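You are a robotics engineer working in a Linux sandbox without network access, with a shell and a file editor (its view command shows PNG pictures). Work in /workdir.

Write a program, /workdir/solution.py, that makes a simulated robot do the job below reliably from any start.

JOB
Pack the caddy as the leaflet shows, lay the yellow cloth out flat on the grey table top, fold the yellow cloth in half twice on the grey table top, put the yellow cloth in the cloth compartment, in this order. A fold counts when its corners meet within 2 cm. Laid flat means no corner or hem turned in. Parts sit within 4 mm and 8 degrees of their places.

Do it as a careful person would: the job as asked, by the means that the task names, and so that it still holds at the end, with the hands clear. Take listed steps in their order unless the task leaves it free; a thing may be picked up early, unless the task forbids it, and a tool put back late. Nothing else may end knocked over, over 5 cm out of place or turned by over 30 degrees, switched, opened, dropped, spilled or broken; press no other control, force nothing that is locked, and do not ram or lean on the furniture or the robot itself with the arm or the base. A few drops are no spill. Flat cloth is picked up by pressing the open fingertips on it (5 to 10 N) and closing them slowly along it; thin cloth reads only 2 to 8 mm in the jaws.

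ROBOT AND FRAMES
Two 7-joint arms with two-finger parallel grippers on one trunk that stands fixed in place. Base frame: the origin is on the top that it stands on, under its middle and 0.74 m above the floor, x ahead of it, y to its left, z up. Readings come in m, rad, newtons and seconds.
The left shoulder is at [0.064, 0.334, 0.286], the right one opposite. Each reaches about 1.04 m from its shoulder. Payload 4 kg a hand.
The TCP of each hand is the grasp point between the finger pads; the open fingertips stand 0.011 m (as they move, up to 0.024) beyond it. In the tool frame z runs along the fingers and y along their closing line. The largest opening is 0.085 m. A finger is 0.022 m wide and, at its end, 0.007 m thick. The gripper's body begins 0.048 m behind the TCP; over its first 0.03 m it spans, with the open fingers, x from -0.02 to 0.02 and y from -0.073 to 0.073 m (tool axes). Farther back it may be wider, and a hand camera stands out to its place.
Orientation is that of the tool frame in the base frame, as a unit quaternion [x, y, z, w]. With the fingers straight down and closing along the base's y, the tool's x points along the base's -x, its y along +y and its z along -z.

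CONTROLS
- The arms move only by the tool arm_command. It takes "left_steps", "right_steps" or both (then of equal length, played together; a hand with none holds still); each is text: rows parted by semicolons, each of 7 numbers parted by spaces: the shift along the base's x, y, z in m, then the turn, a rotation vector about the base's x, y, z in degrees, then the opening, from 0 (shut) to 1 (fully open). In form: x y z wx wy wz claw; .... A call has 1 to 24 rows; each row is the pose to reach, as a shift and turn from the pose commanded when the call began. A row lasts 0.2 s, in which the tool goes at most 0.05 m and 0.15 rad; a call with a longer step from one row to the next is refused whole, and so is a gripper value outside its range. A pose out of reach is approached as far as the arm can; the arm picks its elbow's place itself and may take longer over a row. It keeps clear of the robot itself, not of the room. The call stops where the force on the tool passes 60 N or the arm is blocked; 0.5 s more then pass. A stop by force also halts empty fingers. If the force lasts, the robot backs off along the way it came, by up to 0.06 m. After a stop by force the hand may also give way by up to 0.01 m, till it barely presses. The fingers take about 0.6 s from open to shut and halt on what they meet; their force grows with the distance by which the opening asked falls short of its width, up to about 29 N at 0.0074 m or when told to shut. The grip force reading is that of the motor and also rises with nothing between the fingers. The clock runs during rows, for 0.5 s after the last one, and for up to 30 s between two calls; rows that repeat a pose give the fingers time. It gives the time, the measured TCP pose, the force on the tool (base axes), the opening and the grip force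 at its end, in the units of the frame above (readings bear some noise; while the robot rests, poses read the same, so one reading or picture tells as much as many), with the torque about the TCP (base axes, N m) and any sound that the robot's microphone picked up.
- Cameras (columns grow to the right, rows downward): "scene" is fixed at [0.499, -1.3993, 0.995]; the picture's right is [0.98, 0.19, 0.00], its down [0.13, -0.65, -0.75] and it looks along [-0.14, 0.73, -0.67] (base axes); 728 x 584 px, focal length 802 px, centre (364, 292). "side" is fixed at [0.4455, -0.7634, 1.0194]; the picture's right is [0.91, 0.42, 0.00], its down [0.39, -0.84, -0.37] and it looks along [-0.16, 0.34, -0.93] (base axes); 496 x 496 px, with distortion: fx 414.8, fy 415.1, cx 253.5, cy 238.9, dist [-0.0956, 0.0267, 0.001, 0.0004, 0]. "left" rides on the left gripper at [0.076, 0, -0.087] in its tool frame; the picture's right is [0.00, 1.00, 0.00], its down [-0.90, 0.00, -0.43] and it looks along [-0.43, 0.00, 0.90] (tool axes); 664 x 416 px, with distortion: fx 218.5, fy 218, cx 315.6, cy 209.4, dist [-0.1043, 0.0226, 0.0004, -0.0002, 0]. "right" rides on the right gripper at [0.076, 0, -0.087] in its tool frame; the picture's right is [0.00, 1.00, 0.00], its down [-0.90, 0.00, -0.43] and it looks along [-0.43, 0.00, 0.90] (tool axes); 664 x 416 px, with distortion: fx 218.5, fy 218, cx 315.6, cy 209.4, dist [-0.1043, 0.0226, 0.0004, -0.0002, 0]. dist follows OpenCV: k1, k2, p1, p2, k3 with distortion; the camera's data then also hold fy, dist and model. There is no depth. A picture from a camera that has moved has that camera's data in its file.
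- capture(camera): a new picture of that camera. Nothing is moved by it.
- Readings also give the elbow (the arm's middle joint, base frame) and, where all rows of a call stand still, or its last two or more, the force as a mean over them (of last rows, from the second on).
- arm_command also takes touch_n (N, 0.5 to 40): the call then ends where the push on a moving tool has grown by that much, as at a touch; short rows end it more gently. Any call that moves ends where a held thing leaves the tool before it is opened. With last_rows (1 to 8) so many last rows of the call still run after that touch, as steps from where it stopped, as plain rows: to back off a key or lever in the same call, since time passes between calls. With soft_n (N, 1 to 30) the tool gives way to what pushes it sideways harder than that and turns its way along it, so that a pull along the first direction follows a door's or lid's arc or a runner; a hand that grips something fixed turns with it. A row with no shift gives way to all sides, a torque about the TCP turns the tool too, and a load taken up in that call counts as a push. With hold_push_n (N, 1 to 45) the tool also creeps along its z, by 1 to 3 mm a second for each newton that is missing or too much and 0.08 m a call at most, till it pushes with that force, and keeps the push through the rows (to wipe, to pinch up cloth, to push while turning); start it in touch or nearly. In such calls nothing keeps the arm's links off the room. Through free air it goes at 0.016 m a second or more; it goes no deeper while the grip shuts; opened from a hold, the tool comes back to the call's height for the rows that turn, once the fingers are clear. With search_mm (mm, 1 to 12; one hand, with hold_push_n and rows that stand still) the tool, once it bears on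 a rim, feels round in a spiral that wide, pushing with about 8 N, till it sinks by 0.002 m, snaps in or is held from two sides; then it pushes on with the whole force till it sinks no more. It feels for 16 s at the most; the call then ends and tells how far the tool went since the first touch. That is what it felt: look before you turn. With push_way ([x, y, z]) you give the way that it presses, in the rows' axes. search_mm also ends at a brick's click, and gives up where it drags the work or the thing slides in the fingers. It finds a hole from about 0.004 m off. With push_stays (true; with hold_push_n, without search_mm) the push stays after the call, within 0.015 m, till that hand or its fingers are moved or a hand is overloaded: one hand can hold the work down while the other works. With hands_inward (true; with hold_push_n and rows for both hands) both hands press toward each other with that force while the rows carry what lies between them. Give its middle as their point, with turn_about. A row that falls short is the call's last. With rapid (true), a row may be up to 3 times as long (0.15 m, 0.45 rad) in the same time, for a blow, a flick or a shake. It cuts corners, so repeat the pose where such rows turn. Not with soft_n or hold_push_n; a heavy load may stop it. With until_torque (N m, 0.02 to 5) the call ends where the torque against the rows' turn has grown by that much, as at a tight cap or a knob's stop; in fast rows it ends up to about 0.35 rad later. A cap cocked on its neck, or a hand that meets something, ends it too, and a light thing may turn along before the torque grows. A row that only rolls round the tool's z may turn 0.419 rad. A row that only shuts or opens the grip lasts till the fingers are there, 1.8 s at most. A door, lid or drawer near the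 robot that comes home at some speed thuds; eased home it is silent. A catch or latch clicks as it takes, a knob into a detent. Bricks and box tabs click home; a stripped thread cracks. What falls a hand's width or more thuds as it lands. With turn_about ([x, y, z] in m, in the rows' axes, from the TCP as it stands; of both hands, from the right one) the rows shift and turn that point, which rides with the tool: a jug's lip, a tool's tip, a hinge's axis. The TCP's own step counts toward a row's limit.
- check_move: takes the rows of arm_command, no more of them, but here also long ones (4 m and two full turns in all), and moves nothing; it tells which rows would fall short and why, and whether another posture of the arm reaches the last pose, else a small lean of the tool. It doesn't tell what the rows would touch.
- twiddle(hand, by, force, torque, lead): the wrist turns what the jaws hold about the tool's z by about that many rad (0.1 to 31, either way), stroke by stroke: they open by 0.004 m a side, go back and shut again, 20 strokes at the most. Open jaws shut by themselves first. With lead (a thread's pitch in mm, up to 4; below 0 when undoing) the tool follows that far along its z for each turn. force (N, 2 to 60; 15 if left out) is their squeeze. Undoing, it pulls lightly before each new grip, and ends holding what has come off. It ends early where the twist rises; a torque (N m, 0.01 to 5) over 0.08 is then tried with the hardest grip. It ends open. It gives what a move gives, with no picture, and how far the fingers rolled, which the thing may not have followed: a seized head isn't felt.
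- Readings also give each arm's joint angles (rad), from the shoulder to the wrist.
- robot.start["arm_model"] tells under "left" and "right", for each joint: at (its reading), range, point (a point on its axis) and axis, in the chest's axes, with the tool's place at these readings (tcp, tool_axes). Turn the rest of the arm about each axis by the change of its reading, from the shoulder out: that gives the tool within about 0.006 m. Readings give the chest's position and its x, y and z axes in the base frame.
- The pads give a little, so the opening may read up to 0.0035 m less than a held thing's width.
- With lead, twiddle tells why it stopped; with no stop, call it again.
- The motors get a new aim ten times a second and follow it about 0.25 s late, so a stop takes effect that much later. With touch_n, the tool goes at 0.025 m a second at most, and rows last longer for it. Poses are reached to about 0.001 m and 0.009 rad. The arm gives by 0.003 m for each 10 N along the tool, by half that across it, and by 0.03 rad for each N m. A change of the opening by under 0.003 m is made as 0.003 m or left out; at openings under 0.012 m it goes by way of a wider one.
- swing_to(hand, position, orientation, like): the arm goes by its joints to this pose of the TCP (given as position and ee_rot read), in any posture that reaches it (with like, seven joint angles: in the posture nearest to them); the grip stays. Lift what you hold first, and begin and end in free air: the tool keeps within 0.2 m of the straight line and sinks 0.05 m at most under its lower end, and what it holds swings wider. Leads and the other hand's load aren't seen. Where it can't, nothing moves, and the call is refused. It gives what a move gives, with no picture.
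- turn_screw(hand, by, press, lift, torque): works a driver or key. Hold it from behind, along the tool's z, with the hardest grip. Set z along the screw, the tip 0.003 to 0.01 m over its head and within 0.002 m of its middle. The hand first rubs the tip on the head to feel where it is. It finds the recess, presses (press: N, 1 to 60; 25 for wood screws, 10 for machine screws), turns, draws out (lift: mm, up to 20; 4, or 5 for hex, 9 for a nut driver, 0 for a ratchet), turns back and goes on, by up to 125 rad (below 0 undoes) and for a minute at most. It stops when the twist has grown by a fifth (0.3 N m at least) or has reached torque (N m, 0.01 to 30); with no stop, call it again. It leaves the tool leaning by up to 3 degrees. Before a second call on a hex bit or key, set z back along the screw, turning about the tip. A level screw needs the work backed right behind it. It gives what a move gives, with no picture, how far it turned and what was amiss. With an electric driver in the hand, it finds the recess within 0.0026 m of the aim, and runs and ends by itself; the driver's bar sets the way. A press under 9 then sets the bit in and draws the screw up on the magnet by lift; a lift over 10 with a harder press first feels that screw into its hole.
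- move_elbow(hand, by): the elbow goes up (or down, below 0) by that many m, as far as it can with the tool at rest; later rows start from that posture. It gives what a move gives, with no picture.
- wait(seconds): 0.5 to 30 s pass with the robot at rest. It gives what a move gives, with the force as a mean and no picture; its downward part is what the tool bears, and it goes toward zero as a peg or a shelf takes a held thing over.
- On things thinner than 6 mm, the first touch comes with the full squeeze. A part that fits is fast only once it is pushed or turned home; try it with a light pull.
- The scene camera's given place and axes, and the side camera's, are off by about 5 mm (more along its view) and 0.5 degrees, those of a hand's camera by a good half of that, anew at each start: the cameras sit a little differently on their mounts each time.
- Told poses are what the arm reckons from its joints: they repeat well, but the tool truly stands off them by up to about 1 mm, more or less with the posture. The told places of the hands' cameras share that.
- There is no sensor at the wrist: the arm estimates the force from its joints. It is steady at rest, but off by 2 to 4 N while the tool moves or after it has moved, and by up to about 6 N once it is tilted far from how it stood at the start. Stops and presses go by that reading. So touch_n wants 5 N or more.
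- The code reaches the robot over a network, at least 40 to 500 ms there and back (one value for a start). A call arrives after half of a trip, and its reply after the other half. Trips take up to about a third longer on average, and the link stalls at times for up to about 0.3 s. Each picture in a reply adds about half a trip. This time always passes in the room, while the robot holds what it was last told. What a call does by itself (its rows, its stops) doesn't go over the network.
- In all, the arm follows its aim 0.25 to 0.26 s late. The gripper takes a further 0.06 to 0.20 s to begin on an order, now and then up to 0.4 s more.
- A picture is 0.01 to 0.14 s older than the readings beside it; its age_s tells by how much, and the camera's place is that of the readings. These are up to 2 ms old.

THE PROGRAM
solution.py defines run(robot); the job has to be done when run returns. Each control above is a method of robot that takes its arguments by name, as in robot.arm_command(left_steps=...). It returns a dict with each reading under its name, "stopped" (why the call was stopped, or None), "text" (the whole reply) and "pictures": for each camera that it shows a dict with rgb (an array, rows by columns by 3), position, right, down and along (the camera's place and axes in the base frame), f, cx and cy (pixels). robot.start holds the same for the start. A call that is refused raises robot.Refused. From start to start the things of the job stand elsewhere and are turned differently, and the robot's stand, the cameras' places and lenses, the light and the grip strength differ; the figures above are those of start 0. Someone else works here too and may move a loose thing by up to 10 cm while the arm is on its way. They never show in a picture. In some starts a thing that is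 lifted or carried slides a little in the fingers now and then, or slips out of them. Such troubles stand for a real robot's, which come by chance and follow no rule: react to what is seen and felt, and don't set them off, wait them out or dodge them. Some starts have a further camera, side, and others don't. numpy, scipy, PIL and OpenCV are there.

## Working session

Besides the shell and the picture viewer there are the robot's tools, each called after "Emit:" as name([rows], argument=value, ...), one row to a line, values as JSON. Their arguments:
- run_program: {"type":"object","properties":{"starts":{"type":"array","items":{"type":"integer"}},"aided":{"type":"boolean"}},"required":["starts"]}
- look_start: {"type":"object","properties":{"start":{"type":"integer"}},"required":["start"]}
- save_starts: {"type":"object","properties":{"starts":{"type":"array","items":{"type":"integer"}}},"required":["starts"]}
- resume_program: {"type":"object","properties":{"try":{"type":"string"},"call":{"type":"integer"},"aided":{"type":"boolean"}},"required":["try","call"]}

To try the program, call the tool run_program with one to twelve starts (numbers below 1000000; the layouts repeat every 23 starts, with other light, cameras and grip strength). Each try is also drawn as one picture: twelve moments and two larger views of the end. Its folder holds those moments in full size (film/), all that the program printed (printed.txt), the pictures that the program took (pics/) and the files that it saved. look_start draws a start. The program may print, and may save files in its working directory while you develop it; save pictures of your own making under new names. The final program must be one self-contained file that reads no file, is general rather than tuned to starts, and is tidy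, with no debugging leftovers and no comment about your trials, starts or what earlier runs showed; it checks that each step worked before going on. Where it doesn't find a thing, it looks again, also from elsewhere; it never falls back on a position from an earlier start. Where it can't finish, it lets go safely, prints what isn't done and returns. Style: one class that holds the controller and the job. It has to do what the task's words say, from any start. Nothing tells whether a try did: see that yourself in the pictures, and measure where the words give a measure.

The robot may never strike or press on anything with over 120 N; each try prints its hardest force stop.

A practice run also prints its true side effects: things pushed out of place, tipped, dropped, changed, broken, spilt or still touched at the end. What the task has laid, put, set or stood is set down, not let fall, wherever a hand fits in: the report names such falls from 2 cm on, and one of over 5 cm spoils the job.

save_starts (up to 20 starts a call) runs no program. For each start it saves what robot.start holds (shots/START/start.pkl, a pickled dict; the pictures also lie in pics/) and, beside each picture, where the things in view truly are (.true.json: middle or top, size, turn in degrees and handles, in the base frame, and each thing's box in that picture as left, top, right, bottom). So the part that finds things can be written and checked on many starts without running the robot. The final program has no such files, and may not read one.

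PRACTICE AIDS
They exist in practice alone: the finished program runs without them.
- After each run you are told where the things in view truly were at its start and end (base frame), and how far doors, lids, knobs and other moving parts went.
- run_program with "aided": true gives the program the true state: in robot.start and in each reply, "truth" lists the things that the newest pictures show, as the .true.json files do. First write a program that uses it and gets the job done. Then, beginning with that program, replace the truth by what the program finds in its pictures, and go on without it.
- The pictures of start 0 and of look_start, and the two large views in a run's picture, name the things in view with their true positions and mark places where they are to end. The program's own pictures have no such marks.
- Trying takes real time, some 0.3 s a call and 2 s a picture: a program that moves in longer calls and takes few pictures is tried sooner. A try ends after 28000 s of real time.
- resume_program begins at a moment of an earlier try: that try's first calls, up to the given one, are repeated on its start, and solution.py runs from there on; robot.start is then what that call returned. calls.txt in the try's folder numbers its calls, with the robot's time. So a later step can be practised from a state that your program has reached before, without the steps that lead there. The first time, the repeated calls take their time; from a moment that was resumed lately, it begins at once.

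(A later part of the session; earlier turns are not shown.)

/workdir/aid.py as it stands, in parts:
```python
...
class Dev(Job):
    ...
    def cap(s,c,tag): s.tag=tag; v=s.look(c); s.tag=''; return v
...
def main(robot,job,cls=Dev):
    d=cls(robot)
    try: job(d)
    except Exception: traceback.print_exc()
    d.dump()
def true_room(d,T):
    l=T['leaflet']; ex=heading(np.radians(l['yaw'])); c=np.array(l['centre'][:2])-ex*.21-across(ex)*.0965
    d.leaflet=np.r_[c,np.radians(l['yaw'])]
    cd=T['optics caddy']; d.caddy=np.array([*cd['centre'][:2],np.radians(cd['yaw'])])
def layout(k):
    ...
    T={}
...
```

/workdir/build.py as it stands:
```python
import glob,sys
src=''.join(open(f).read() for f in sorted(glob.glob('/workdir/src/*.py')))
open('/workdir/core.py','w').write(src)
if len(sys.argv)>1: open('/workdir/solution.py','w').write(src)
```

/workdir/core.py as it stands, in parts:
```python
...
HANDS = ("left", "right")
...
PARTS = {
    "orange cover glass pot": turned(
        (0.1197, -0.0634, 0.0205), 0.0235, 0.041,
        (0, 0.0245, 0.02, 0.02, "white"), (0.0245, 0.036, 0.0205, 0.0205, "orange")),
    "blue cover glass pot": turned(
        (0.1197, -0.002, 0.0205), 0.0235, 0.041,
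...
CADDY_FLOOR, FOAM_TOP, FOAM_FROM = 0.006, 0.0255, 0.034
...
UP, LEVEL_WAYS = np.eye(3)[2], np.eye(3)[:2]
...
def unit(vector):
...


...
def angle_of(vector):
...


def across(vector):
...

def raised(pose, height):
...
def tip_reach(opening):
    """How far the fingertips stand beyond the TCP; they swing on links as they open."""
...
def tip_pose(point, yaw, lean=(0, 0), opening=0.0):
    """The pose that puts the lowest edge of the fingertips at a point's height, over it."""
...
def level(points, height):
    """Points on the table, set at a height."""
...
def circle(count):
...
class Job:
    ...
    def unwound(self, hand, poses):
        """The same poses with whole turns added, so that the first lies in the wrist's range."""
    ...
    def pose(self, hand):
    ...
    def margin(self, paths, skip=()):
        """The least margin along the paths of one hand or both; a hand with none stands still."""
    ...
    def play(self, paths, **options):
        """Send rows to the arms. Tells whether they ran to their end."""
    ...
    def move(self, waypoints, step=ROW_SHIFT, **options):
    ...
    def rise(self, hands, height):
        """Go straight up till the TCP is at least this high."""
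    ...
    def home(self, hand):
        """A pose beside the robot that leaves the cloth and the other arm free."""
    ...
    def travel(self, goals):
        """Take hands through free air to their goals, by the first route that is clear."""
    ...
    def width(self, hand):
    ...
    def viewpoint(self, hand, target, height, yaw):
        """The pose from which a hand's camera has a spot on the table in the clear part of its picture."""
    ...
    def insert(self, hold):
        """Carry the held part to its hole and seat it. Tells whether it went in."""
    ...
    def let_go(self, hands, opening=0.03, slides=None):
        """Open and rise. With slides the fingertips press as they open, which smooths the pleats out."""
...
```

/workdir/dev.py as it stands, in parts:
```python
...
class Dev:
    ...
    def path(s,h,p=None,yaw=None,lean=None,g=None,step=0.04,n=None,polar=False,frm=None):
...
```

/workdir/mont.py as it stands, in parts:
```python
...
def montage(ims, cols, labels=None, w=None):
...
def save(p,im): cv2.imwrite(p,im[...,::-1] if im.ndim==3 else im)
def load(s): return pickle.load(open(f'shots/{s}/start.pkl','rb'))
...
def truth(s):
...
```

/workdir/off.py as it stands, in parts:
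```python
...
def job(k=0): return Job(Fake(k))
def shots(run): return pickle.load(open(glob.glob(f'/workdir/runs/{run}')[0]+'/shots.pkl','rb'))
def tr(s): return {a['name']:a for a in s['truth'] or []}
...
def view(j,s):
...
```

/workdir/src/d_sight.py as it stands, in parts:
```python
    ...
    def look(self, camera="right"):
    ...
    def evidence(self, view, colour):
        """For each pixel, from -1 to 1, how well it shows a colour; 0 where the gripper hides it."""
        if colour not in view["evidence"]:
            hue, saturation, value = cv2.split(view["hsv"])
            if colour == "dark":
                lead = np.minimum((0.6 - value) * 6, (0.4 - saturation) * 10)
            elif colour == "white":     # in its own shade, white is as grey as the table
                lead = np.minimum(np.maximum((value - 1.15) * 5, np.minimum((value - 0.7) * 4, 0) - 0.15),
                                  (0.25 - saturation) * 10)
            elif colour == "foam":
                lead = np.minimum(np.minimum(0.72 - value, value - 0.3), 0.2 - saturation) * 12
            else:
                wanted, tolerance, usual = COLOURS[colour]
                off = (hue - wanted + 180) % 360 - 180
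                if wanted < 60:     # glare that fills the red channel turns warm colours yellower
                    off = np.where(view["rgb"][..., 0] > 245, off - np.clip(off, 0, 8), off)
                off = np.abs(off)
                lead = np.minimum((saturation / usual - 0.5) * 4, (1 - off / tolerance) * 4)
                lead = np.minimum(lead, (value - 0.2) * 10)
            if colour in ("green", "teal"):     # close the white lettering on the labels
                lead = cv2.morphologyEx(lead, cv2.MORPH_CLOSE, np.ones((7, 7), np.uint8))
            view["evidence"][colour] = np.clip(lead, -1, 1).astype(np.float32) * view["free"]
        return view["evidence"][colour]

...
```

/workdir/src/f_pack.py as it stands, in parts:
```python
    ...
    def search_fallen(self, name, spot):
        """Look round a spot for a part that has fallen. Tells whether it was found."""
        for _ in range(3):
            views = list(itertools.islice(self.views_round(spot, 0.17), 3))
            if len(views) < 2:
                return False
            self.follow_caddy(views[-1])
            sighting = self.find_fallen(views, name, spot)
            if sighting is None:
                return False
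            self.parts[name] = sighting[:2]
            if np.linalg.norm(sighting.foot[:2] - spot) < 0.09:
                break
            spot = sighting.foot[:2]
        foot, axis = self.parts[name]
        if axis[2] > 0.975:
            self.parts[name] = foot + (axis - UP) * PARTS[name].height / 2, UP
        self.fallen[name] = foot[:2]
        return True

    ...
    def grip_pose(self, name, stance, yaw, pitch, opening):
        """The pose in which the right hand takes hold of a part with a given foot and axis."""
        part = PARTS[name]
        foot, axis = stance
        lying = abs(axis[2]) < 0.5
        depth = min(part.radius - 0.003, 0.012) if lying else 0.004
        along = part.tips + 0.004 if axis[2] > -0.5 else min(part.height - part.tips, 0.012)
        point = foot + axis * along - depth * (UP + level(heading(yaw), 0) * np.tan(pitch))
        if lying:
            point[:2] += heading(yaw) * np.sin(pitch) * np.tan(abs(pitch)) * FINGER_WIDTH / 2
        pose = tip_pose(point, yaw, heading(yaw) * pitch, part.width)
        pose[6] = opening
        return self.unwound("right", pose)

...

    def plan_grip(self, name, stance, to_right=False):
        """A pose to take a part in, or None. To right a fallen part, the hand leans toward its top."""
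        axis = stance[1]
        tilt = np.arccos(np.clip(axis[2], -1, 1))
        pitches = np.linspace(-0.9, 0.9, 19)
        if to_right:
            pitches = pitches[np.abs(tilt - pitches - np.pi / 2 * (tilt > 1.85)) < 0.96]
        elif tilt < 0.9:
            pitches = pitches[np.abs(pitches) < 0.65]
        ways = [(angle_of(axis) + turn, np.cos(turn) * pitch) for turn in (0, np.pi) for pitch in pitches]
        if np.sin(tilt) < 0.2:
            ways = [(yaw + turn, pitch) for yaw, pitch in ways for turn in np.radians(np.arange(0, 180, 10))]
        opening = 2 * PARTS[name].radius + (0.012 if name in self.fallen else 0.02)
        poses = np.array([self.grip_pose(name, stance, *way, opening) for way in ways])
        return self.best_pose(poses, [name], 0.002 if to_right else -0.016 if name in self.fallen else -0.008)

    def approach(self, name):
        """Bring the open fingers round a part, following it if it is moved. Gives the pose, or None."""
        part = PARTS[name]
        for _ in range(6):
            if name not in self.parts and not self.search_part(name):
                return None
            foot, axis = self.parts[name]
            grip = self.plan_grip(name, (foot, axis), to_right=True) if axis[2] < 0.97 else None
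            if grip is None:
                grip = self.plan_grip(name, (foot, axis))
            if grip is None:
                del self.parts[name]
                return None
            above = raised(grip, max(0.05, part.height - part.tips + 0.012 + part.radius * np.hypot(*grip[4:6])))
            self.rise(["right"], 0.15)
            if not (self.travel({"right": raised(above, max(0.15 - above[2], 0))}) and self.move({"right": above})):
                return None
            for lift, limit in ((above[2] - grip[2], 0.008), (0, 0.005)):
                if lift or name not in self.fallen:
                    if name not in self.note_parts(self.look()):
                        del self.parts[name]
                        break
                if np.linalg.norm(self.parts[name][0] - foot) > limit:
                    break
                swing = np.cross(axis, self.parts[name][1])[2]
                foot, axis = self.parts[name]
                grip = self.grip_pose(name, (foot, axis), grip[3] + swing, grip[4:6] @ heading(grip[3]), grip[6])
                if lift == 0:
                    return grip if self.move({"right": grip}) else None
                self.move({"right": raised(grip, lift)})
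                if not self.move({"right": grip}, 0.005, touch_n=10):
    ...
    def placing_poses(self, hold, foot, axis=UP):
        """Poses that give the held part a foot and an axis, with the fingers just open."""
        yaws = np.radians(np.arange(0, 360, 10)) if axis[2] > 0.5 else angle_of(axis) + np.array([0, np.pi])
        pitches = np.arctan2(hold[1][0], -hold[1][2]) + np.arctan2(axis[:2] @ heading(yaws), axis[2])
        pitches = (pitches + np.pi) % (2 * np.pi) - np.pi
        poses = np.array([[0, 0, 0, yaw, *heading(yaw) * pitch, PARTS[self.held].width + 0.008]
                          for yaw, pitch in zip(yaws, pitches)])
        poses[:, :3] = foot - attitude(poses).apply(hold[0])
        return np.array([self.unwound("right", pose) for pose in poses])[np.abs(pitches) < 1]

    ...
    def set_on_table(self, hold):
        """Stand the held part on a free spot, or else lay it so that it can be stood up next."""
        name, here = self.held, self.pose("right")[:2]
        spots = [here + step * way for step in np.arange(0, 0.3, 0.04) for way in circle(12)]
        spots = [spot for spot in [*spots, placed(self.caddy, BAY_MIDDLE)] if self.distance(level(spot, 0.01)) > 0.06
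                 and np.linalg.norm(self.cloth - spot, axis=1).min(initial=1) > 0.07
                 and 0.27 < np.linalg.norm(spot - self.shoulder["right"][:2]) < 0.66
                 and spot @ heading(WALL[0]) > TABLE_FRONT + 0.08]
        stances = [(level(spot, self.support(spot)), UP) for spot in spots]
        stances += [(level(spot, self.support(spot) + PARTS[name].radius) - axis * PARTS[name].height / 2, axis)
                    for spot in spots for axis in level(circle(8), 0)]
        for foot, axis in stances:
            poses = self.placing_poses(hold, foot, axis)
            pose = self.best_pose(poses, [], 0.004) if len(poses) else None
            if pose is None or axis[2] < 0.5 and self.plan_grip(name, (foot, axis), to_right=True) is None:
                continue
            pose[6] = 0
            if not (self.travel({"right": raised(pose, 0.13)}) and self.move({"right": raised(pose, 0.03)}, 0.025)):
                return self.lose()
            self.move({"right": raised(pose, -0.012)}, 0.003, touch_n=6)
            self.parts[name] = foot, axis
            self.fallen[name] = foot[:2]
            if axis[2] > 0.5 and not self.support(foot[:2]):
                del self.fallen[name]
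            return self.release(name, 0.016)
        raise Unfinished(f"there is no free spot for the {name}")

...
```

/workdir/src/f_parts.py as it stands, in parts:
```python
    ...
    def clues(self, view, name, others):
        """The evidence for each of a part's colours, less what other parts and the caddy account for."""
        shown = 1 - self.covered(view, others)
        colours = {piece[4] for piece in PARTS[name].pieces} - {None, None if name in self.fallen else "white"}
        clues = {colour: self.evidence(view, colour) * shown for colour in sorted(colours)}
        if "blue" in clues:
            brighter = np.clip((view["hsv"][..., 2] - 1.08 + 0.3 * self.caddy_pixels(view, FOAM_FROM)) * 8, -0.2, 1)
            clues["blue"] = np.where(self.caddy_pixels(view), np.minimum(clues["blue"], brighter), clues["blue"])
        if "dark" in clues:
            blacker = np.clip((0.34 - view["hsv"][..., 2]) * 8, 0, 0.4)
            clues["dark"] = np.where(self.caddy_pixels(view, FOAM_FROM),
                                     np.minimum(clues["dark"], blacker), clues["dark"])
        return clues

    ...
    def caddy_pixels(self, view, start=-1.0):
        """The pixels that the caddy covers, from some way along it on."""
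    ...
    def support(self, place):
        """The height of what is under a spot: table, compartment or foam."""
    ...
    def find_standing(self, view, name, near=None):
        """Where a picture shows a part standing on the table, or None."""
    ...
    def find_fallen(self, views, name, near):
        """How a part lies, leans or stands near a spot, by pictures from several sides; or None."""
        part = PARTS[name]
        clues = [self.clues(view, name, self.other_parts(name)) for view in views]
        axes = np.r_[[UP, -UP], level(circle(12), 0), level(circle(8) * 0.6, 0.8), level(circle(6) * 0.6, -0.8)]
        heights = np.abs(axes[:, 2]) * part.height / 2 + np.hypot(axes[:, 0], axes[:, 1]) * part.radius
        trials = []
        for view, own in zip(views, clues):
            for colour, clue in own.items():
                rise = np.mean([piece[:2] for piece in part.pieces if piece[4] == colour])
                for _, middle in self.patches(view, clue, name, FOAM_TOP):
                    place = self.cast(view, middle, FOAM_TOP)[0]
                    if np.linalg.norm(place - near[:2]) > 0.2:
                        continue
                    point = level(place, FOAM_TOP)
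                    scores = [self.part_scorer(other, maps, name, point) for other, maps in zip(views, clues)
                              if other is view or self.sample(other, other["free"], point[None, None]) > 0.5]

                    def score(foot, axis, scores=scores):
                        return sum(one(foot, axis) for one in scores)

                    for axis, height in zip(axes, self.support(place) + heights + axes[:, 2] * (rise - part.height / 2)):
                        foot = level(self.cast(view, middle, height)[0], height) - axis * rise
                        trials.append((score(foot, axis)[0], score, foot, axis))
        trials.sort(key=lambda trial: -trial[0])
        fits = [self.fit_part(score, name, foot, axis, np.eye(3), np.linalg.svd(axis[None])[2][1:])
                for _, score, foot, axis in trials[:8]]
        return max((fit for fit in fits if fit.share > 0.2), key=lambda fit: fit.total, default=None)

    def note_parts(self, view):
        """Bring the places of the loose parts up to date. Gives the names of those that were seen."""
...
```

Emit:
run_program(starts=[1,9,19,20], aided=true)

```text
start 1: the program ran to its end; ended at 512 s after 450 calls; force stops 0; side effects: none; picture: runs/029_start1/film.png
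truly, at the start (base frame, m): optics caddy middle [0.478, -0.413, 0.014], turned -44.0 degrees; air blower middle [0.458, -0.642, 0.049], turned -95.0 degrees; lens cleaner bottle middle [0.391, -0.681, 0.044], turned -72.0 degrees; swab tube middle [0.394, -0.546, 0.04], turned 126.0 degrees; lens brush middle [0.202, -0.426, 0.037], turned -111.0 degrees; magnifying loupe middle [0.222, -0.365, 0.022], turned 23.0 degrees; blue cover glass pot middle [0.315, -0.522, 0.018], turned 127.0 degrees; orange cover glass pot middle [0.558, -0.744, 0.018], turned -14.0 degrees; yellow cloth middle [0.204, -0.168, 0.019], its own corners [[0.109, -0.147, 0.001], [0.204, -0.171, 0.001], [0.333, -0.166, 0.001], [0.2, -0.229, 0.001]], 21% lying open; grey table top top [0.354, -0.212, 0.0], turned -45.0 degrees; cloth compartment top [0.433, -0.37, 0.006], turned -44.0 degrees; leaflet middle [0.634, -0.201, 0.133], turned -47.0 degrees
truly, at the end (base frame, m): optics caddy middle [0.478, -0.413, 0.014], turned -44.0 degrees; air blower middle [0.458, -0.642, 0.049], turned -95.0 degrees; lens cleaner bottle middle [0.391, -0.681, 0.044], turned -72.0 degrees; swab tube middle [0.394, -0.546, 0.04], turned 126.0 degrees; lens brush middle [0.202, -0.426, 0.037], turned -111.0 degrees; magnifying loupe middle [0.222, -0.365, 0.022], turned 23.0 degrees; blue cover glass pot middle [0.563, -0.498, 0.024], turned -29.0 degrees; orange cover glass pot middle [0.52, -0.542, 0.024], turned 119.0 degrees; yellow cloth middle [0.204, -0.168, 0.019], its own corners [[0.109, -0.147, 0.001], [0.204, -0.171, 0.001], [0.333, -0.166, 0.001], [0.2, -0.229, 0.001]], 21% lying open; grey table top top [0.354, -0.212, 0.0], turned -45.0 degrees; cloth compartment top [0.433, -0.37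, 0.006], turned -44.0 degrees; leaflet middle [0.634, -0.201, 0.133], turned -47.0 degrees
the magnifying loupe could not be packed

start 9: the program ran to its end; ended at 613 s after 334 calls; force stops 0; side effects: none; picture: runs/029_start9/film.png
truly, at the start (base frame, m): optics caddy middle [0.518, -0.438, 0.014], turned -48.0 degrees; air blower middle [0.532, -0.684, 0.049], turned 76.0 degrees; lens cleaner bottle middle [0.212, -0.45, 0.044], turned -111.0 degrees; swab tube middle [0.479, -0.723, 0.04], turned 127.0 degrees; lens brush middle [0.271, -0.471, 0.037], turned 41.0 degrees; magnifying loupe middle [0.207, -0.537, 0.022], turned -85.0 degrees; blue cover glass pot middle [0.465, -0.636, 0.018], turned -145.0 degrees; orange cover glass pot middle [0.396, -0.555, 0.018], turned -142.0 degrees; yellow cloth middle [0.143, -0.167, 0.019], its own corners [[0.059, -0.178, 0.001], [0.142, -0.197, 0.001], [0.278, -0.154, 0.001], [0.154, -0.221, 0.001]], 21% lying open; grey table top top [0.354, -0.212, 0.0], turned -45.0 degrees; cloth compartment top [0.477, -0.392, 0.006], turned -48.0 degrees; leaflet middle [0.646, -0.212, 0.133], turned -51.0 degrees
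truly, at the end (base frame, m): optics caddy middle [0.513, -0.425, 0.014], turned -47.0 degrees; air blower middle [0.532, -0.684, 0.049], turned 76.0 degrees; lens cleaner bottle middle [0.212, -0.45, 0.044], turned -111.0 degrees; swab tube middle [0.479, -0.723, 0.04], turned 127.0 degrees; lens brush middle [0.271, -0.471, 0.037], turned 41.0 degrees; magnifying loupe middle [0.207, -0.537, 0.022], turned -85.0 degrees; blue cover glass pot middle [0.464, -0.428, 0.024], turned 111.0 degrees; orange cover glass pot middle [0.547, -0.556, 0.024], turned 174.0 degrees; yellow cloth middle [0.143, -0.167, 0.019], its own corners [[0.059, -0.178, 0.001], [0.142, -0.197, 0.001], [0.278, -0.154, 0.001], [0.154, -0.221, 0.001]], 21% lying open; grey table top top [0.354, -0.212, 0.0], turned -45.0 degrees; cloth compartment top [0.471, -0.38, 0.006], turned -47.0 degrees; leaflet middle [0.646, -0.212, 0.133], turned -51.0 degrees
the blue cover glass pot could not be packed

start 19: the program ran to its end; ended at 772 s after 415 calls; force stops 0; side effects: none; picture: runs/029_start19/film.png
truly, at the start (base frame, m): optics caddy middle [0.508, -0.435, 0.014], turned 135.0 degrees; air blower middle [0.619, -0.712, 0.049], turned -50.0 degrees; lens cleaner bottle middle [0.326, -0.475, 0.044], turned 166.0 degrees; swab tube middle [0.395, -0.641, 0.04], turned -159.0 degrees; lens brush middle [0.51, -0.76, 0.037], turned -161.0 degrees; magnifying loupe middle [0.241, -0.362, 0.022], turned -89.0 degrees; blue cover glass pot middle [0.358, -0.543, 0.018], turned 175.0 degrees; orange cover glass pot middle [0.224, -0.466, 0.018], turned 56.0 degrees; yellow cloth middle [0.108, -0.178, 0.018], its own corners [[0.027, -0.143, 0.001],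 [0.1, -0.183, 0.001], [0.237, -0.195, 0.001], [0.096, -0.242, 0.001]], 22% lying open; grey table top top [0.354, -0.212, 0.0], turned -45.0 degrees; cloth compartment top [0.552, -0.478, 0.006], turned 135.0 degrees; leaflet middle [0.623, -0.173, 0.133], turned -40.0 degrees
truly, at the end (base frame, m): optics caddy middle [0.507, -0.435, 0.014], turned 136.0 degrees; air blower middle [0.38, -0.396, 0.055], turned 52.0 degrees; lens cleaner bottle middle [0.416, -0.442, 0.05], turned 119.0 degrees; swab tube middle [0.452, -0.405, 0.046], turned -92.0 degrees; lens brush middle [0.485, -0.372, 0.043], turned -100.0 degrees; magnifying loupe middle [0.513, -0.34, 0.028], turned -122.0 degrees; blue cover glass pot middle [0.422, -0.35, 0.024], turned 106.0 degrees; orange cover glass pot middle [0.466, -0.306, 0.024], turned 167.0 degrees; yellow cloth middle [0.108, -0.178, 0.018], its own corners [[0.027, -0.143, 0.001], [0.1, -0.183, 0.001], [0.237, -0.195, 0.001], [0.096, -0.242, 0.001]], 22% lying open; grey table top top [0.354, -0.212, 0.0], turned -45.0 degrees; cloth compartment top [0.552, -0.478, 0.006], turned 136.0 degrees; leaflet middle [0.623, -0.173, 0.133], turned -40.0 degrees
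done 770.9

start 20: the program ran to its end; ended at 190 s after 95 calls; force stops 0; side effects: optics pot new is still touched; picture: runs/029_start20/film.png
truly, at the start (base frame, m): optics caddy middle [0.524, -0.461, 0.014], turned -42.0 degrees; air blower middle [0.427, -0.61, 0.049], turned -36.0 degrees; lens cleaner bottle middle [0.203, -0.363, 0.044], turned 55.0 degrees; swab tube middle [0.489, -0.645, 0.04], turned -47.0 degrees; lens brush middle [0.382, -0.686, 0.037], turned -134.0 degrees; magnifying loupe middle [0.275, -0.532, 0.022], turned -59.0 degrees; blue cover glass pot middle [0.342, -0.326, 0.018], turned -162.0 degrees; orange cover glass pot middle [0.517, -0.712, 0.018], turned -148.0 degrees; yellow cloth middle [0.136, -0.133, 0.015], its own corners [[0.052, -0.116, 0.001], [0.128, -0.157, 0.001], [0.271, -0.132, 0.001], [0.133, -0.204, 0.001]], 24% lying open; grey table top top [0.354, -0.212, 0.0], turned -45.0 degrees; cloth compartment top [0.478, -0.419, 0.006], turned -42.0 degrees; leaflet middle [0.659, -0.206, 0.133], turned -45.0 degrees
truly, at the end (base frame, m): optics caddy middle [0.524, -0.461, 0.014], turned -42.0 degrees; air blower middle [0.427, -0.61, 0.049], turned -36.0 degrees; lens cleaner bottle middle [0.203, -0.363, 0.044], turned 55.0 degrees; swab tube middle [0.489, -0.645, 0.04], turned -47.0 degrees; lens brush middle [0.382, -0.686, 0.037], turned -134.0 degrees; magnifying loupe middle [0.275, -0.532, 0.022], turned -59.0 degrees; blue cover glass pot middle [0.332, -0.295, 0.133], turned -86.0 degrees; orange cover glass pot middle [0.57, -0.589, 0.024], turned 69.0 degrees; yellow cloth middle [0.136, -0.133, 0.015], its own corners [[0.052, -0.116, 0.001], [0.128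, -0.157, 0.001], [0.271, -0.132, 0.001], [0.133, -0.204, 0.001]], 24% lying open; grey table top top [0.354, -0.212, 0.0], turned -45.0 degrees; cloth compartment top [0.478, -0.419, 0.006], turned -42.0 degrees; leaflet middle [0.659, -0.206, 0.133], turned -45.0 degrees
there is no free spot for the blue cover glass pot
```

```bash
cd /workdir && f(){ grep -h '##' runs/029_start$1/log.txt | grep -v '## take' | sed 's/cover glass //; s/## //; s/array//g; s/np.float64//; s/  */ /g' | cut -c1-140; }; echo == 1; f 1 | tail -3; awk '/take magn/{c++} c==1' runs/029_start1/log.txt | cut -c1-200 | head -12; echo == 9; f 9 | awk '/DROPPED blue/{p=1} p' | head -12; echo == 20; f 20 | tail -6
```

```text
== 1
took magnifying loupe None
took magnifying loupe None
FAILED the magnifying loupe could not be packed
## take magnifying loupe
[165] t=261 rt=4 r n=8 p=[0.2279, -0.3614, 0.1493] F=[-0.7, 1.0, 2.3] w=0.0556 g=0.0 q=[0.0, 0.2, -0.1, 2.3, 0.2, 1.0, 0.2] 
[166] t=262 rt=1 r n=1 p=[0.229, -0.3607, 0.1066] F=[-0.5, 1.4, 1.4] w=0.0556 g=0.2 q=[0.0, 0.4, -0.1, 2.4, 0.3, 0.8, 0.2] 
[167] cap 38 right  ([[0.109, -0.147, 0.001], [0.204, -0.171, 0.001], [0.333, -0.166, 0.001], [0.2, -0.229, 0.001]], 0.21)
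[168] t=264 rt=2 r n=3 p=[0.2283, -0.3612, 0.1563] F=[-1.4, 2.5, 0.6] w=0.0556 g=0.1 q=[0.0, 0.2, -0.1, 2.3, 0.2, 1.0, 0.3] 
[169] t=265 rt=2 r n=1 p=[0.2286, -0.3612, 0.1999] F=[-0.5, 0.7, -0.3] w=0.0852 g=0.1 q=[0.0, 0.1, -0.1, 2.2, 0.2, 1.2, 0.3] 
[170] cap 39 right  ([[0.109, -0.147, 0.001], [0.204, -0.171, 0.001], [0.333, -0.166, 0.001], [0.2, -0.229, 0.001]], 0.21)
[171] t=266 rt=2 r n=2 p=[0.2265, -0.3611, 0.1499] F=[0.5, 1.1, 1.0] w=0.0569 g=0.0 q=[0.0, 0.2, -0.1, 2.3, 0.2, 1.0, 0.2] 
[172] t=267 rt=1 r n=1 p=[0.2265, -0.3618, 0.1064] F=[-1.0, 1.4, 0.6] w=0.0569 g=0.0 q=[0.0, 0.4, -0.1, 2.4, 0.3, 0.8, 0.2] 
[173] cap 40 right  ([[0.109, -0.147, 0.001], [0.204, -0.171, 0.001], [0.333, -0.166, 0.001], [0.2, -0.229, 0.001]], 0.21)
[174] t=269 rt=2 r n=3 p=[0.2276, -0.3613, 0.1569] F=[0.1, 0.1, 1.3] w=0.0569 g=0.0 q=[-0.0, 0.2, -0.1, 2.3, 0.2, 1.0, 0.3] 
[175] t=270 rt=2 r n=1 p=[0.2272, -0.3613, 0.1999] F=[0.6, 2.2, 0.9] w=0.0848 g=0.0 q=[-0.0, 0.1, -0.1, 2.2, 0.2, 1.2, 0.3] 
== 9
DROPPED blue pot
fallen blue pot (([ 0.598, -0.512, 0.037]), ([0.658, 0.446, 0.606]), (0.75)) true [0.597, -0.513, 0.037]
took blue pot [ 0.022 0. 0.036 -0.794 0. -0.608]
set_on_table
fallen blue pot None true [0.464, -0.428, 0.024]
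fallen blue pot None true [0.464, -0.428, 0.024]
fallen blue pot None true [0.464, -0.428, 0.024]
fallen blue pot (([ 0.179, -0.479, 0.113]), ([-0.328, -0.288, -0.9 ]), (0.39)) true [0.464, -0.428, 0.024]
fallen blue pot (([ 0.225, -0.611, 0.077]), ([ 0.323, -0.492, -0.809]), (0.59)) true [0.464, -0.428, 0.024]
fallen blue pot None true [0.464, -0.428, 0.024]
fallen blue pot None true [0.464, -0.428, 0.024]
fallen blue pot None true [0.464, -0.428, 0.024]
== 20
DROPPED blue pot
fallen blue pot (([ 0.33 , -0.294, 0.017]), ([-0.01 , 0.04 , -0.999]), (0.6)) true [0.333, -0.294, 0.018]
fallen blue pot (([ 0.332, -0.295, 0.019]), ([-0.053, 0.047, -0.997]), (0.86)) true [0.333, -0.294, 0.018]
took blue pot [-0.002 -0. 0.012 0.505 0. 0.863]
set_on_table
FAILED there is no free spot for the blue pot
```

```bash
cd /workdir && python3 pick.py 2 0.9 '029/1:38,39' && echo ok
```

```text
ok
```

View /workdir/v/a.png

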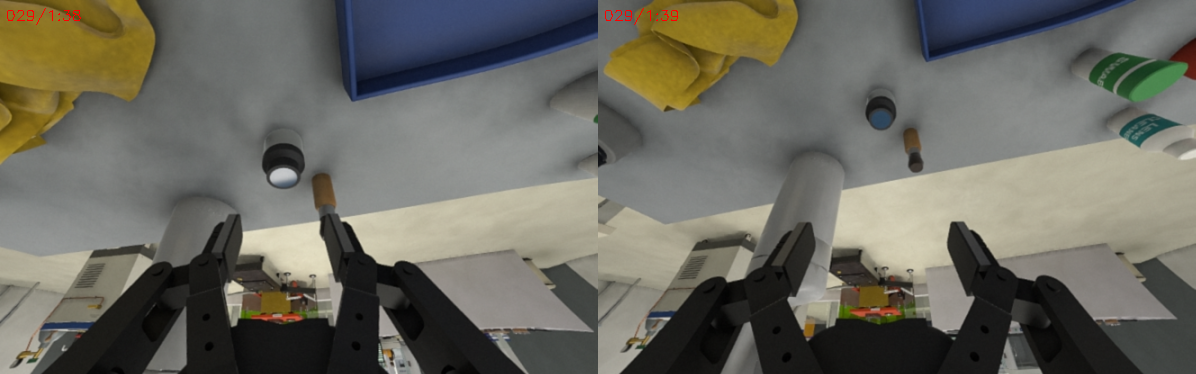

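```bash
cd /workdir && python3 - <<'E'
p='src/d_sight.py'; s=open(p).read()
s=s.replace('''            if colour in ("green", "teal"):''','''            if colour == "glass":               # the lens may mirror a lamp
                lead = np.maximum(lead, np.minimum((value - 1.1) * 4, 0.2))
            if colour in ("green", "teal"):''')
open(p,'w').write(s)
p='src/f_parts.py'; s=open(p).read()
s=s.replace('''            brighter = np.clip((view["hsv"][..., 2] - 1.08 + 0.3 * self.caddy_pixels(view, FOAM_FROM)) * 8, -0.2, 1)
            clues["blue"] = np.where(self.caddy_pixels(view), np.minimum(clues["blue"], brighter), clues["blue"])
''','''            caddy, foam = self.caddy_pixels(view) > 0, self.caddy_pixels(view, FOAM_FROM)
            value = view["hsv"][..., 2]
            usual = np.median(np.r_[value[caddy & (foam == 0) & (clues["blue"] > 0.5)], 0.9])
            brighter = np.clip((value / usual - 1.14 + 0.25 * foam) * 8, -0.2, 1)
            clues["blue"] = np.where(caddy, np.minimum(clues["blue"], brighter), clues["blue"])
''')
s=s.replace('''        return max((fit for fit in fits if fit.share > 0.2), key=lambda fit: fit.total, default=None)
''','''        return max((fit for fit in fits if fit.share > 0.2 and 0 < fit.foot[2] + fit.axis[2] * part.height / 2 < 0.1),
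                   key=lambda fit: fit.total, default=None)
''')
open(p,'w').write(s)
p='src/f_pack.py'; s=open(p).read()
s=s.replace('''        if axis[2] > 0.975:
            self.parts[name] = foot + (axis - UP) * PARTS[name].height / 2, UP
''','''        if abs(axis[2]) > 0.975:
            plumb = UP * np.sign(axis[2])
            self.parts[name] = foot + (axis - plumb) * PARTS[name].height / 2, plumb
''')
s=s.replace('''(tilt > 1.85)) < 0.96]''','''(tilt > 1.85)) < 0.93]''')
s=s.replace("def plan_grip(self, name, stance, to_right=False):","def plan_grip(self, name, stance, to_right=False, blind=()):")
s=s.replace('''for turn in np.radians(np.arange(0, 180, 10))]
''','''for turn in np.radians(np.arange(0, 180, 10))]
            ways = [way for way in ways if all(np.cos(way[0] - yaw) < 0.9 for yaw in blind)]
''')
s=s.replace('''        part = PARTS[name]
        for _ in range(6):
            if name not in self.parts''','''        part = PARTS[name]
        blind = []
        for _ in range(5):
            if name not in self.parts''')
s=s.replace("                grip = self.plan_grip(name, (foot, axis))\n","                grip = self.plan_grip(name, (foot, axis), blind=blind)\n")
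s=s.replace('''self.note_parts(self.look()):
                        del self.parts[name]
''','''self.note_parts(self.look()):
                        blind.append(grip[3])
                        del self.parts[name]
''')
s=s.replace('''        stances += [(level(spot, self.support(spot) + PARTS[name].radius) - axis * PARTS[name].height / 2, axis)
                    for spot in spots for axis in level(circle(8), 0)]
''','''        stances += [(level(spot, self.support(spot) + PARTS[name].radius) - axis * PARTS[name].height / 2, axis)
                    for spot in spots for axis in level(circle(8), 0)]
        stances += [(level(spot, self.support(spot) + PARTS[name].height), -UP) for spot in spots]
''')
s=s.replace("if axis[2] > 0.5 else angle_of(axis) + np.array([0, np.pi])","if abs(axis[2]) > 0.5 else angle_of(axis) + np.array([0, np.pi])")
open(p,'w').write(s)
E
python3 build.py; cat > t11.py <<'E'
from off import *
# standing detection over all stored pictures
miss=0;tot=0;errs=[]
for run in sorted(glob.glob('runs/02[69]_start*')):
    k=int(run.split('start')[1]); S=shots(run[5:]); j=job(k); j.mount['right']=S[-1]['mount']; view(j,S[0]); L=layout(k)
    from aid import true_room; true_room(j,L)
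    for i,s in enumerate(S[:60]):
        v=view(j,s); T=tr(s)
        if 'optics caddy' in T: c=T['optics caddy']; j.caddy=np.r_[c['centre'][:2],np.radians(c['yaw'])]
        for n in PARTS:
            if n in T and np.linalg.norm(np.array(T[n]['centre'])-L[n]['centre'])<.002:
                c=np.array(T[n]['centre'])
                if np.linalg.norm(c[:2]-np.array(s['read']['right_position'][:2]))>.03 or s['read']['right_position'][2]>.2 or s['read']['right_grip_force']>5: continue
                f=j.find_standing(v,n,c); tot+=1
                if f is None: miss+=1; print('miss',run,i,n)
                else: errs.append((np.linalg.norm(f.foot[:2]-c[:2]),f.share))
                if f and f.share<.55: print('low',run,i,n,f.share)
print(tot,miss,np.percentile(errs,[5,50,95,100],axis=0))
E
python3 t11.py
```

```text
93 0 [[0.0003 0.6475]
 [0.001  0.9447]
 [0.0016 0.9841]
 [0.0021 0.9988]]
```

```bash
cd /workdir && ls runs/012_start1 runs/022_start1; sed -n 60,82p runs/012_start1/calls.txt | cut -c1-150; tail -5 runs/012_start1/log.txt | cut -c1-250
```

```text
runs/012_start1:
calls.txt
film
film.png
log.txt
pics
printed.txt
shots.pkl
solution.py

runs/022_start1:
calls.txt
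film
film.png
log.txt
pics
printed.txt
shots.pkl
solution.py
60 97.8 s capture
61 98.6 s arm_command
62 100.8 s arm_command
63 101.9 s arm_command
64 104.8 s arm_command
65 104.9 s capture
66 110.7 s arm_command
67 111.6 s arm_command
68 114.0 s arm_command
69 114.1 s capture
70 114.2 s capture
71 116.2 s arm_command
72 116.3 s capture
73 116.4 s capture
74 119.4 s arm_command
75 119.4 s capture
76 119.6 s capture
77 121.6 s arm_command
78 122.8 s arm_command
79 128.0 s arm_command
80 128.0 s capture
[18] t=122.8 rt=5.7 left p=[0.3478, 0.0966, 0.128] e=[ 0.6 -0.3  0.4] ae=0.3 F=[2.0, 0.7, -1.5] w=0.03 gf=0.0 q=[1.2, 0.5, 0.7, 2.0, -0.4, 0.8, -1.8] 
[18] t=122.8 rt=5.7 right p=[0.3382, -0.1581, 0.1273] e=[ 0.5 -0.5  0.3] ae=0.1 F=[-0.2, 0.7, 1.4] w=0.0304 gf=0.1 q=[1.0, 0.3, 0.6, 2.2, -0.3, 0.7, -1.8] 
[19] t=128.0 rt=8.4 right p=[0.2096, -0.0196, 0.2907] e=[-0.4  0.4  0.7] ae=0.5 F=[-2.2, 1.9, 0.4] w=0.0852 gf=0.0 q=[1.3, 0.1, 0.2, 1.8, -0.0, 1.2, -1.1] 
[19] t=128.0 rt=8.4 left p=[0.36, 0.1699, 0.3496] e=[ 0.  -0.1 -0.4] ae=0.5 F=[3.1, 0.8, -2.7] w=0.03 gf=0.1 q=[0.8, 0.1, 0.3, 1.7, -0.0, 1.4, 1.2] 
[20] cap 7 right T2 ([[0.209, -0.171, 0.007], [0.222, 0.113, 0.002], [0.223, 0.118, 0.001], [0.211, -0.168, 0.001]], 0.51, 0.015)
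```

```bash
cd /workdir && cat runs/022_start1/solution.py; cat runs/021_start1/solution.py | head -60; python3 pick.py 1 1.2 '012/1:7' && echo ok
```

```text
import sys; sys.path.insert(0,'/workdir')
from aid import *
def job(d):
    true_room(d,layout(1))
    d.cap('left','0'); C=d.own()
    def rep(name,c='left'):
        d.cap(c,name); print(name,np.round((d.own()-C)*1000).tolist(),[d.width(h) for h in HANDS],[d.state[h+'_wrist_force'][2] for h in HANDS])
    def close(ws,**kw):
        paths={}
        for h in HANDS:
            paths[h]=np.tile(d.pose(h),(len(ws),1)); paths[h][:,6]=ws
        d.play(paths,**kw); rep(str(ws[-1]))
    close([0.034,0.034],hold_push_n=7)
    close([0.0297,0.0253,0.021],hold_push_n=7)
    close([0.0167,0.0123],hold_push_n=7)
    close([0.008],hold_push_n=7)
    close([0.0],hold_push_n=7)
def run(robot): main(robot,job)
import sys; sys.path.insert(0,'/workdir')
from aid import *
def job(d):
    true_room(d,layout(1))
    P={h:d.pose(h) for h in HANDS}
    def rep(name,c='left'):
        d.cap(c,name); print(name,d.truth['yellow cloth']['own_corners'])
    rep('0')
    for z in(0.03,0.06,0.09,0.12,0.15):
        d.move({h:raised(P[h],z) for h in HANDS},0.015); rep(str(z))
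def run(robot): main(robot,job)
ok
```

View /workdir/v/a.png

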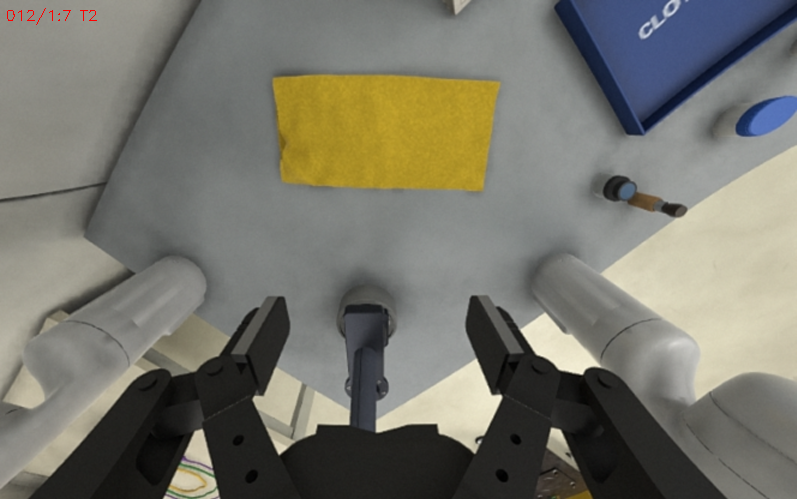

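```bash
cd /workdir && cat > lab.py <<'E'
"""cloth experiments"""
from aid import *
def next_exp():
    import os
    q=open('/workdir/queue.txt').read().split()
    open('/workdir/queue.txt','w').write(' '.join(q[1:])); print('EXP',q[0]); return q[0]
def corners(d,tag,cam='scene'):
    d.tag=tag; r=d.robot.capture(camera=cam); d.tag=''
    c=d.truth['yellow cloth']; C=np.array(c['own_corners'])
    print(tag,np.round(C*1000).astype(int).tolist(),c['lies_open'],'w',[round(d.width(h)*1000,1) for h in HANDS]); return C
def spec(point,closing,w,slide=(0,0),lean=(0,0),flip=False,roll=0):
    """point: where the fingers' middle starts"""
    yaw=angle_of(closing)-np.pi/2+np.pi*flip
    p=tip_pose([*point,0],yaw,np.array(lean)+np.array(closing)*roll,w)
    return p,np.array(slide,float)
def gather(d,specs,force=7,step=0.0036,tag=None,travel=True):
    poses={h:d.unwound(h,s[0]) for h,s in specs.items()}
    if travel:
        assert d.travel({h:raised(p,.07) for h,p in poses.items()}),'travel'
    d.move({h:raised(p,.003) for h,p in poses.items()})
    n=max(int((p[6]-.008)/step) for p in poses.values()); paths={}
    for h,p in poses.items():
        ws=np.r_[p[6],p[6],np.linspace(p[6],.008,n+1)[1:],0]; q=np.tile(d.pose(h),(len(ws),1)); q[:,6]=ws
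        q[:,:2]+=np.outer(1-ws/p[6],specs[h][1]); q[:,2]+=tip_reach(ws)-tip_reach(p[6]); paths[h]=q
    d.play({h:q[:2] for h,q in paths.items()},hold_push_n=force)
    for h,q in paths.items(): q[:,2]+=d.pose(h)[2]-q[0,2]
    d.play({h:q[2:] for h,q in paths.items()},hold_push_n=force)
    print('shut',[round(d.width(h)*1000,1) for h in specs],end=' ')
    d.play({h:[raised(d.pose(h),.002)]*2 for h in specs})
    print([round(d.width(h)*1000,1) for h in specs])
def follow(d,base,keys,fwd,step=0.022):
    return d.move({h:np.array([p+[*(fwd*a),z,0,0,0,0] for a,z in keys]) for h,p in base.items()},step)
def look_at(d,c,tag,z=.22,yaw=0):
    d.rise(HANDS,.15)
    d.travel({'left':d.home('left'),'right':d.viewpoint('right',c,z,yaw)}); return corners(d,tag,'right')
def spread(C):
    D=np.linalg.norm(C[:,None,:2]-C[None,:,:2],axis=2); print('max corner gap',round(D.max()*1000))
E
cat > solution.py <<'E'
import sys; sys.path.insert(0,'/workdir')
from lab import *
def job(d):
    true_room(d,layout(1)); x=next_exp()
    e=unit([.013,.285]); n=-across(e); B=np.array([.216,-.027]); O=B+.139*n; fwd=e
    if x=='A1': S={'right':spec(B+.055*n,e,.085)}
    if x=='B1': S={'right':spec(B+.012*n,e,.06,lean=-.3*n,flip=True),'left':spec(O-.008*n,e,.06,lean=.3*n)}
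    if x=='C1': S={'right':spec(B+.010*n-.011*fwd,n,.036,slide=.018*n,roll=-.05,flip=True),'left':spec(O-.008*n,e,.036,lean=.45*n)}
    print(d.margin({h:d.unwound(h,s[0])[None] for h,s in S.items()}))
    if 'left' not in S: d.travel({'left':d.home('left')})
    gather(d,S,8)
    base={h:d.pose(h) for h in S}
    for h in S: d.cap(h,'shut')
    follow(d,base,[(0,.03)],fwd,.01)
    for h in S: d.cap(h,'z3')
    follow(d,base,[(0,.16)],fwd,.02); corners(d,'up')
    follow(d,base,[(-.05,.16),(-.03,.12),(.07,.03),(.10,.002)],fwd); corners(d,'down')
    d.let_go(list(S))
    spread(look_at(d,(O+B)/2+.03*fwd,'end'))
def run(robot): main(robot,job)
E
echo A1 B1 C1 > queue.txt
```

```text
(no output)
```

Emit:
resume_program(try="012_start1", call=80, aided=true)

```text
start 1: the program ran to its end; ended at 158 s after 17 calls; force stops 0; side effects: none; picture: runs/030_start1/film.png
truly, at the start (base frame, m): optics caddy middle [0.478, -0.413, 0.014], turned -44.0 degrees; air blower middle [0.458, -0.642, 0.049], turned -95.0 degrees; lens cleaner bottle middle [0.391, -0.681, 0.044], turned -72.0 degrees; swab tube middle [0.394, -0.546, 0.04], turned 126.0 degrees; lens brush middle [0.202, -0.426, 0.037], turned -111.0 degrees; magnifying loupe middle [0.222, -0.365, 0.022], turned 23.0 degrees; blue cover glass pot middle [0.315, -0.522, 0.018], turned 127.0 degrees; orange cover glass pot middle [0.558, -0.744, 0.018], turned -14.0 degrees; yellow cloth middle [0.204, -0.168, 0.019], its own corners [[0.109, -0.147, 0.001], [0.204, -0.171, 0.001], [0.333, -0.166, 0.001], [0.2, -0.229, 0.001]], 21% lying open; grey table top top [0.354, -0.212, 0.0], turned -45.0 degrees; cloth compartment top [0.433, -0.37, 0.006], turned -44.0 degrees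; leaflet middle [0.634, -0.201, 0.133], turned -47.0 degrees
truly, at the end (base frame, m): optics caddy middle [0.478, -0.413, 0.014], turned -44.0 degrees; air blower middle [0.458, -0.642, 0.049], turned -95.0 degrees; lens cleaner bottle middle [0.391, -0.681, 0.044], turned -72.0 degrees; swab tube middle [0.394, -0.546, 0.04], turned 126.0 degrees; lens brush middle [0.202, -0.426, 0.037], turned -111.0 degrees; magnifying loupe middle [0.222, -0.365, 0.022], turned 23.0 degrees; blue cover glass pot middle [0.315, -0.522, 0.018], turned 127.0 degrees; orange cover glass pot middle [0.558, -0.744, 0.018], turned -14.0 degrees; yellow cloth middle [0.283, 0.031, 0.007], its own corners [[0.214, -0.035, 0.008], [0.235, -0.016, 0.003], [0.218, -0.036, 0.001], [0.214, -0.029, 0.001]], 25% lying open; grey table top top [0.354, -0.212, 0.0], turned -45.0 degrees; cloth compartment top [0.433, -0.37, 0.006], turned -44.0 degrees; leaflet middle [0.634, -0.201, 0.133], turned -47.0 degrees
EXP A1
0.060277183140909456
shut [6.5] [6.5]
up [[222, -60, 62], [217, -20, 66], [215, -21, 51], [213, -42, 64]] 0.09 w [30.0, 2.9]
down [[214, -28, 10], [233, -12, 4], [218, -31, 2], [214, -23, 3]] 0.21 w [30.0, 3.2]
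end [[214, -35, 8], [235, -16, 3], [218, -36, 1], [214, -29, 1]] 0.25 w [30.0, 29.5]
max corner gap 28
```

Emit:
resume_program(try="012_start1", call=80, aided=true)

```text
start 1: the program ran to its end; ended at 160 s after 20 calls; force stops 0; side effects: none; picture: runs/031_start1/film.png
truly, at the start (base frame, m): optics caddy middle [0.478, -0.413, 0.014], turned -44.0 degrees; air blower middle [0.458, -0.642, 0.049], turned -95.0 degrees; lens cleaner bottle middle [0.391, -0.681, 0.044], turned -72.0 degrees; swab tube middle [0.394, -0.546, 0.04], turned 126.0 degrees; lens brush middle [0.202, -0.426, 0.037], turned -111.0 degrees; magnifying loupe middle [0.222, -0.365, 0.022], turned 23.0 degrees; blue cover glass pot middle [0.315, -0.522, 0.018], turned 127.0 degrees; orange cover glass pot middle [0.558, -0.744, 0.018], turned -14.0 degrees; yellow cloth middle [0.204, -0.168, 0.019], its own corners [[0.109, -0.147, 0.001], [0.204, -0.171, 0.001], [0.333, -0.166, 0.001], [0.2, -0.229, 0.001]], 21% lying open; grey table top top [0.354, -0.212, 0.0], turned -45.0 degrees; cloth compartment top [0.433, -0.37, 0.006], turned -44.0 degrees; leaflet middle [0.634, -0.201, 0.133], turned -47.0 degrees
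truly, at the end (base frame, m): optics caddy middle [0.478, -0.413, 0.014], turned -44.0 degrees; air blower middle [0.458, -0.642, 0.049], turned -95.0 degrees; lens cleaner bottle middle [0.391, -0.681, 0.044], turned -72.0 degrees; swab tube middle [0.394, -0.546, 0.04], turned 126.0 degrees; lens brush middle [0.202, -0.426, 0.037], turned -111.0 degrees; magnifying loupe middle [0.222, -0.365, 0.022], turned 23.0 degrees; blue cover glass pot middle [0.315, -0.522, 0.018], turned 127.0 degrees; orange cover glass pot middle [0.558, -0.744, 0.018], turned -14.0 degrees; yellow cloth middle [0.284, 0.025, 0.006], its own corners [[0.212, -0.038, 0.018], [0.208, -0.015, 0.004], [0.224, -0.028, 0.001], [0.213, -0.035, 0.006]], 25% lying open; grey table top top [0.354, -0.212, 0.0], turned -45.0 degrees; cloth compartment top [0.433, -0.37, 0.006], turned -44.0 degrees; leaflet middle [0.634, -0.201, 0.133], turned -47.0 degrees
EXP B1
-0.010313284517100792
shut [2.9, 2.9] [2.9, 2.9]
up [[218, -48, 52], [222, -17, 55], [226, -18, 33], [214, -25, 54]] 0.08 w [2.9, 2.9]
down [[212, -39, 16], [208, -15, 5], [224, -28, 1], [213, -35, 5]] 0.22 w [2.9, 3.2]
end [[212, -38, 18], [208, -15, 4], [224, -28, 1], [213, -35, 6]] 0.25 w [30.0, 85.2]
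max corner gap 23
```

Emit:
resume_program(try="012_start1", call=80, aided=true)

```text
start 1: the program ran to its end; ended at 158 s after 20 calls; force stops 0; side effects: none; picture: runs/032_start1/film.png
truly, at the start (base frame, m): optics caddy middle [0.478, -0.413, 0.014], turned -44.0 degrees; air blower middle [0.458, -0.642, 0.049], turned -95.0 degrees; lens cleaner bottle middle [0.391, -0.681, 0.044], turned -72.0 degrees; swab tube middle [0.394, -0.546, 0.04], turned 126.0 degrees; lens brush middle [0.202, -0.426, 0.037], turned -111.0 degrees; magnifying loupe middle [0.222, -0.365, 0.022], turned 23.0 degrees; blue cover glass pot middle [0.315, -0.522, 0.018], turned 127.0 degrees; orange cover glass pot middle [0.558, -0.744, 0.018], turned -14.0 degrees; yellow cloth middle [0.204, -0.168, 0.019], its own corners [[0.109, -0.147, 0.001], [0.204, -0.171, 0.001], [0.333, -0.166, 0.001], [0.2, -0.229, 0.001]], 21% lying open; grey table top top [0.354, -0.212, 0.0], turned -45.0 degrees; cloth compartment top [0.433, -0.37, 0.006], turned -44.0 degrees; leaflet middle [0.634, -0.201, 0.133], turned -47.0 degrees
truly, at the end (base frame, m): optics caddy middle [0.478, -0.413, 0.014], turned -44.0 degrees; air blower middle [0.458, -0.642, 0.049], turned -95.0 degrees; lens cleaner bottle middle [0.391, -0.681, 0.044], turned -72.0 degrees; swab tube middle [0.394, -0.546, 0.04], turned 126.0 degrees; lens brush middle [0.202, -0.426, 0.037], turned -111.0 degrees; magnifying loupe middle [0.222, -0.365, 0.022], turned 23.0 degrees; blue cover glass pot middle [0.315, -0.522, 0.018], turned 127.0 degrees; orange cover glass pot middle [0.558, -0.744, 0.018], turned -14.0 degrees; yellow cloth middle [0.293, 0.015, 0.01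], its own corners [[0.217, -0.059, 0.004], [0.221, 0.014, 0.001], [0.219, -0.001, 0.001], [0.214, -0.053, 0.001]], 25% lying open; grey table top top [0.354, -0.212, 0.0], turned -45.0 degrees; cloth compartment top [0.433, -0.37, 0.006], turned -44.0 degrees; leaflet middle [0.634, -0.201, 0.133], turned -47.0 degrees
EXP C1
-0.0062564847009984395
shut [2.9, 2.4] [2.9, 2.4]
up [[198, -95, 90], [217, 17, 70], [218, 17, 56], [201, -87, 88]] 0.15 w [2.4, 2.9]
down [[223, -63, 3], [216, 7, 1], [217, -8, 1], [219, -58, 1]] 0.25 w [2.4, 2.9]
end [[217, -59, 4], [221, 14, 1], [219, -1, 1], [214, -53, 1]] 0.25 w [30.4, 85.2]
max corner gap 73
```

```bash
cd /workdir && cat > pk.py <<'E'
"""pk.py cols size run:tagregex ... crop round the cloth"""
import sys,re,glob
from off import *
ims=[];lab=[]; N=int(sys.argv[2])
for a in sys.argv[3:]:
    r,pat=a.split(':'); r=r.split('/'); run=glob.glob(f'runs/{r[0]}_start{r[1] if len(r)>1 else "*"}')
    for rr in sorted(run):
      for i,s in enumerate(pickle.load(open(rr+'/shots.pkl','rb'))):
        if (pat[0].isdigit() and str(i) in pat.split(',')) or (not pat[0].isdigit() and re.search(pat,s['tag'])):
            im=s['pic']['rgb']; h=cv2.cvtColor(im,cv2.COLOR_RGB2HSV); m=((h[...,0]>17)&(h[...,0]<32)&(h[...,1]>125)&(h[...,2]>50)).astype(np.uint8)
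            m=cv2.morphologyEx(m,cv2.MORPH_OPEN,np.ones((3,3),np.uint8)); n,l,st,_=cv2.connectedComponentsWithStats(cv2.dilate(m,np.ones((15,15),np.uint8)))
            if n<2: continue
            x,y,w,hh,_=st[1+st[1:,4].argmax()]; R=max(w,hh)//2+8; c=(x+w//2+R,y+hh//2+R)
            im=cv2.copyMakeBorder(im,R,R,R,R,cv2.BORDER_CONSTANT)[c[1]-R:c[1]+R,c[0]-R:c[0]+R]
            ims.append(cv2.resize(im,(N,N),interpolation=cv2.INTER_CUBIC if 2*R<N else cv2.INTER_AREA)); lab.append(f"{rr[5:8]}/{rr[14:]}:{i} {s['tag']}")
save('v/a.png',montage(ims,int(sys.argv[1]),lab))
E
python3 pk.py 5 300 '030:shut|z3|up|down|end' '031:1,3,4,5,6' '032:0,2,4,5,6' && echo ok
```

```text
ok
```

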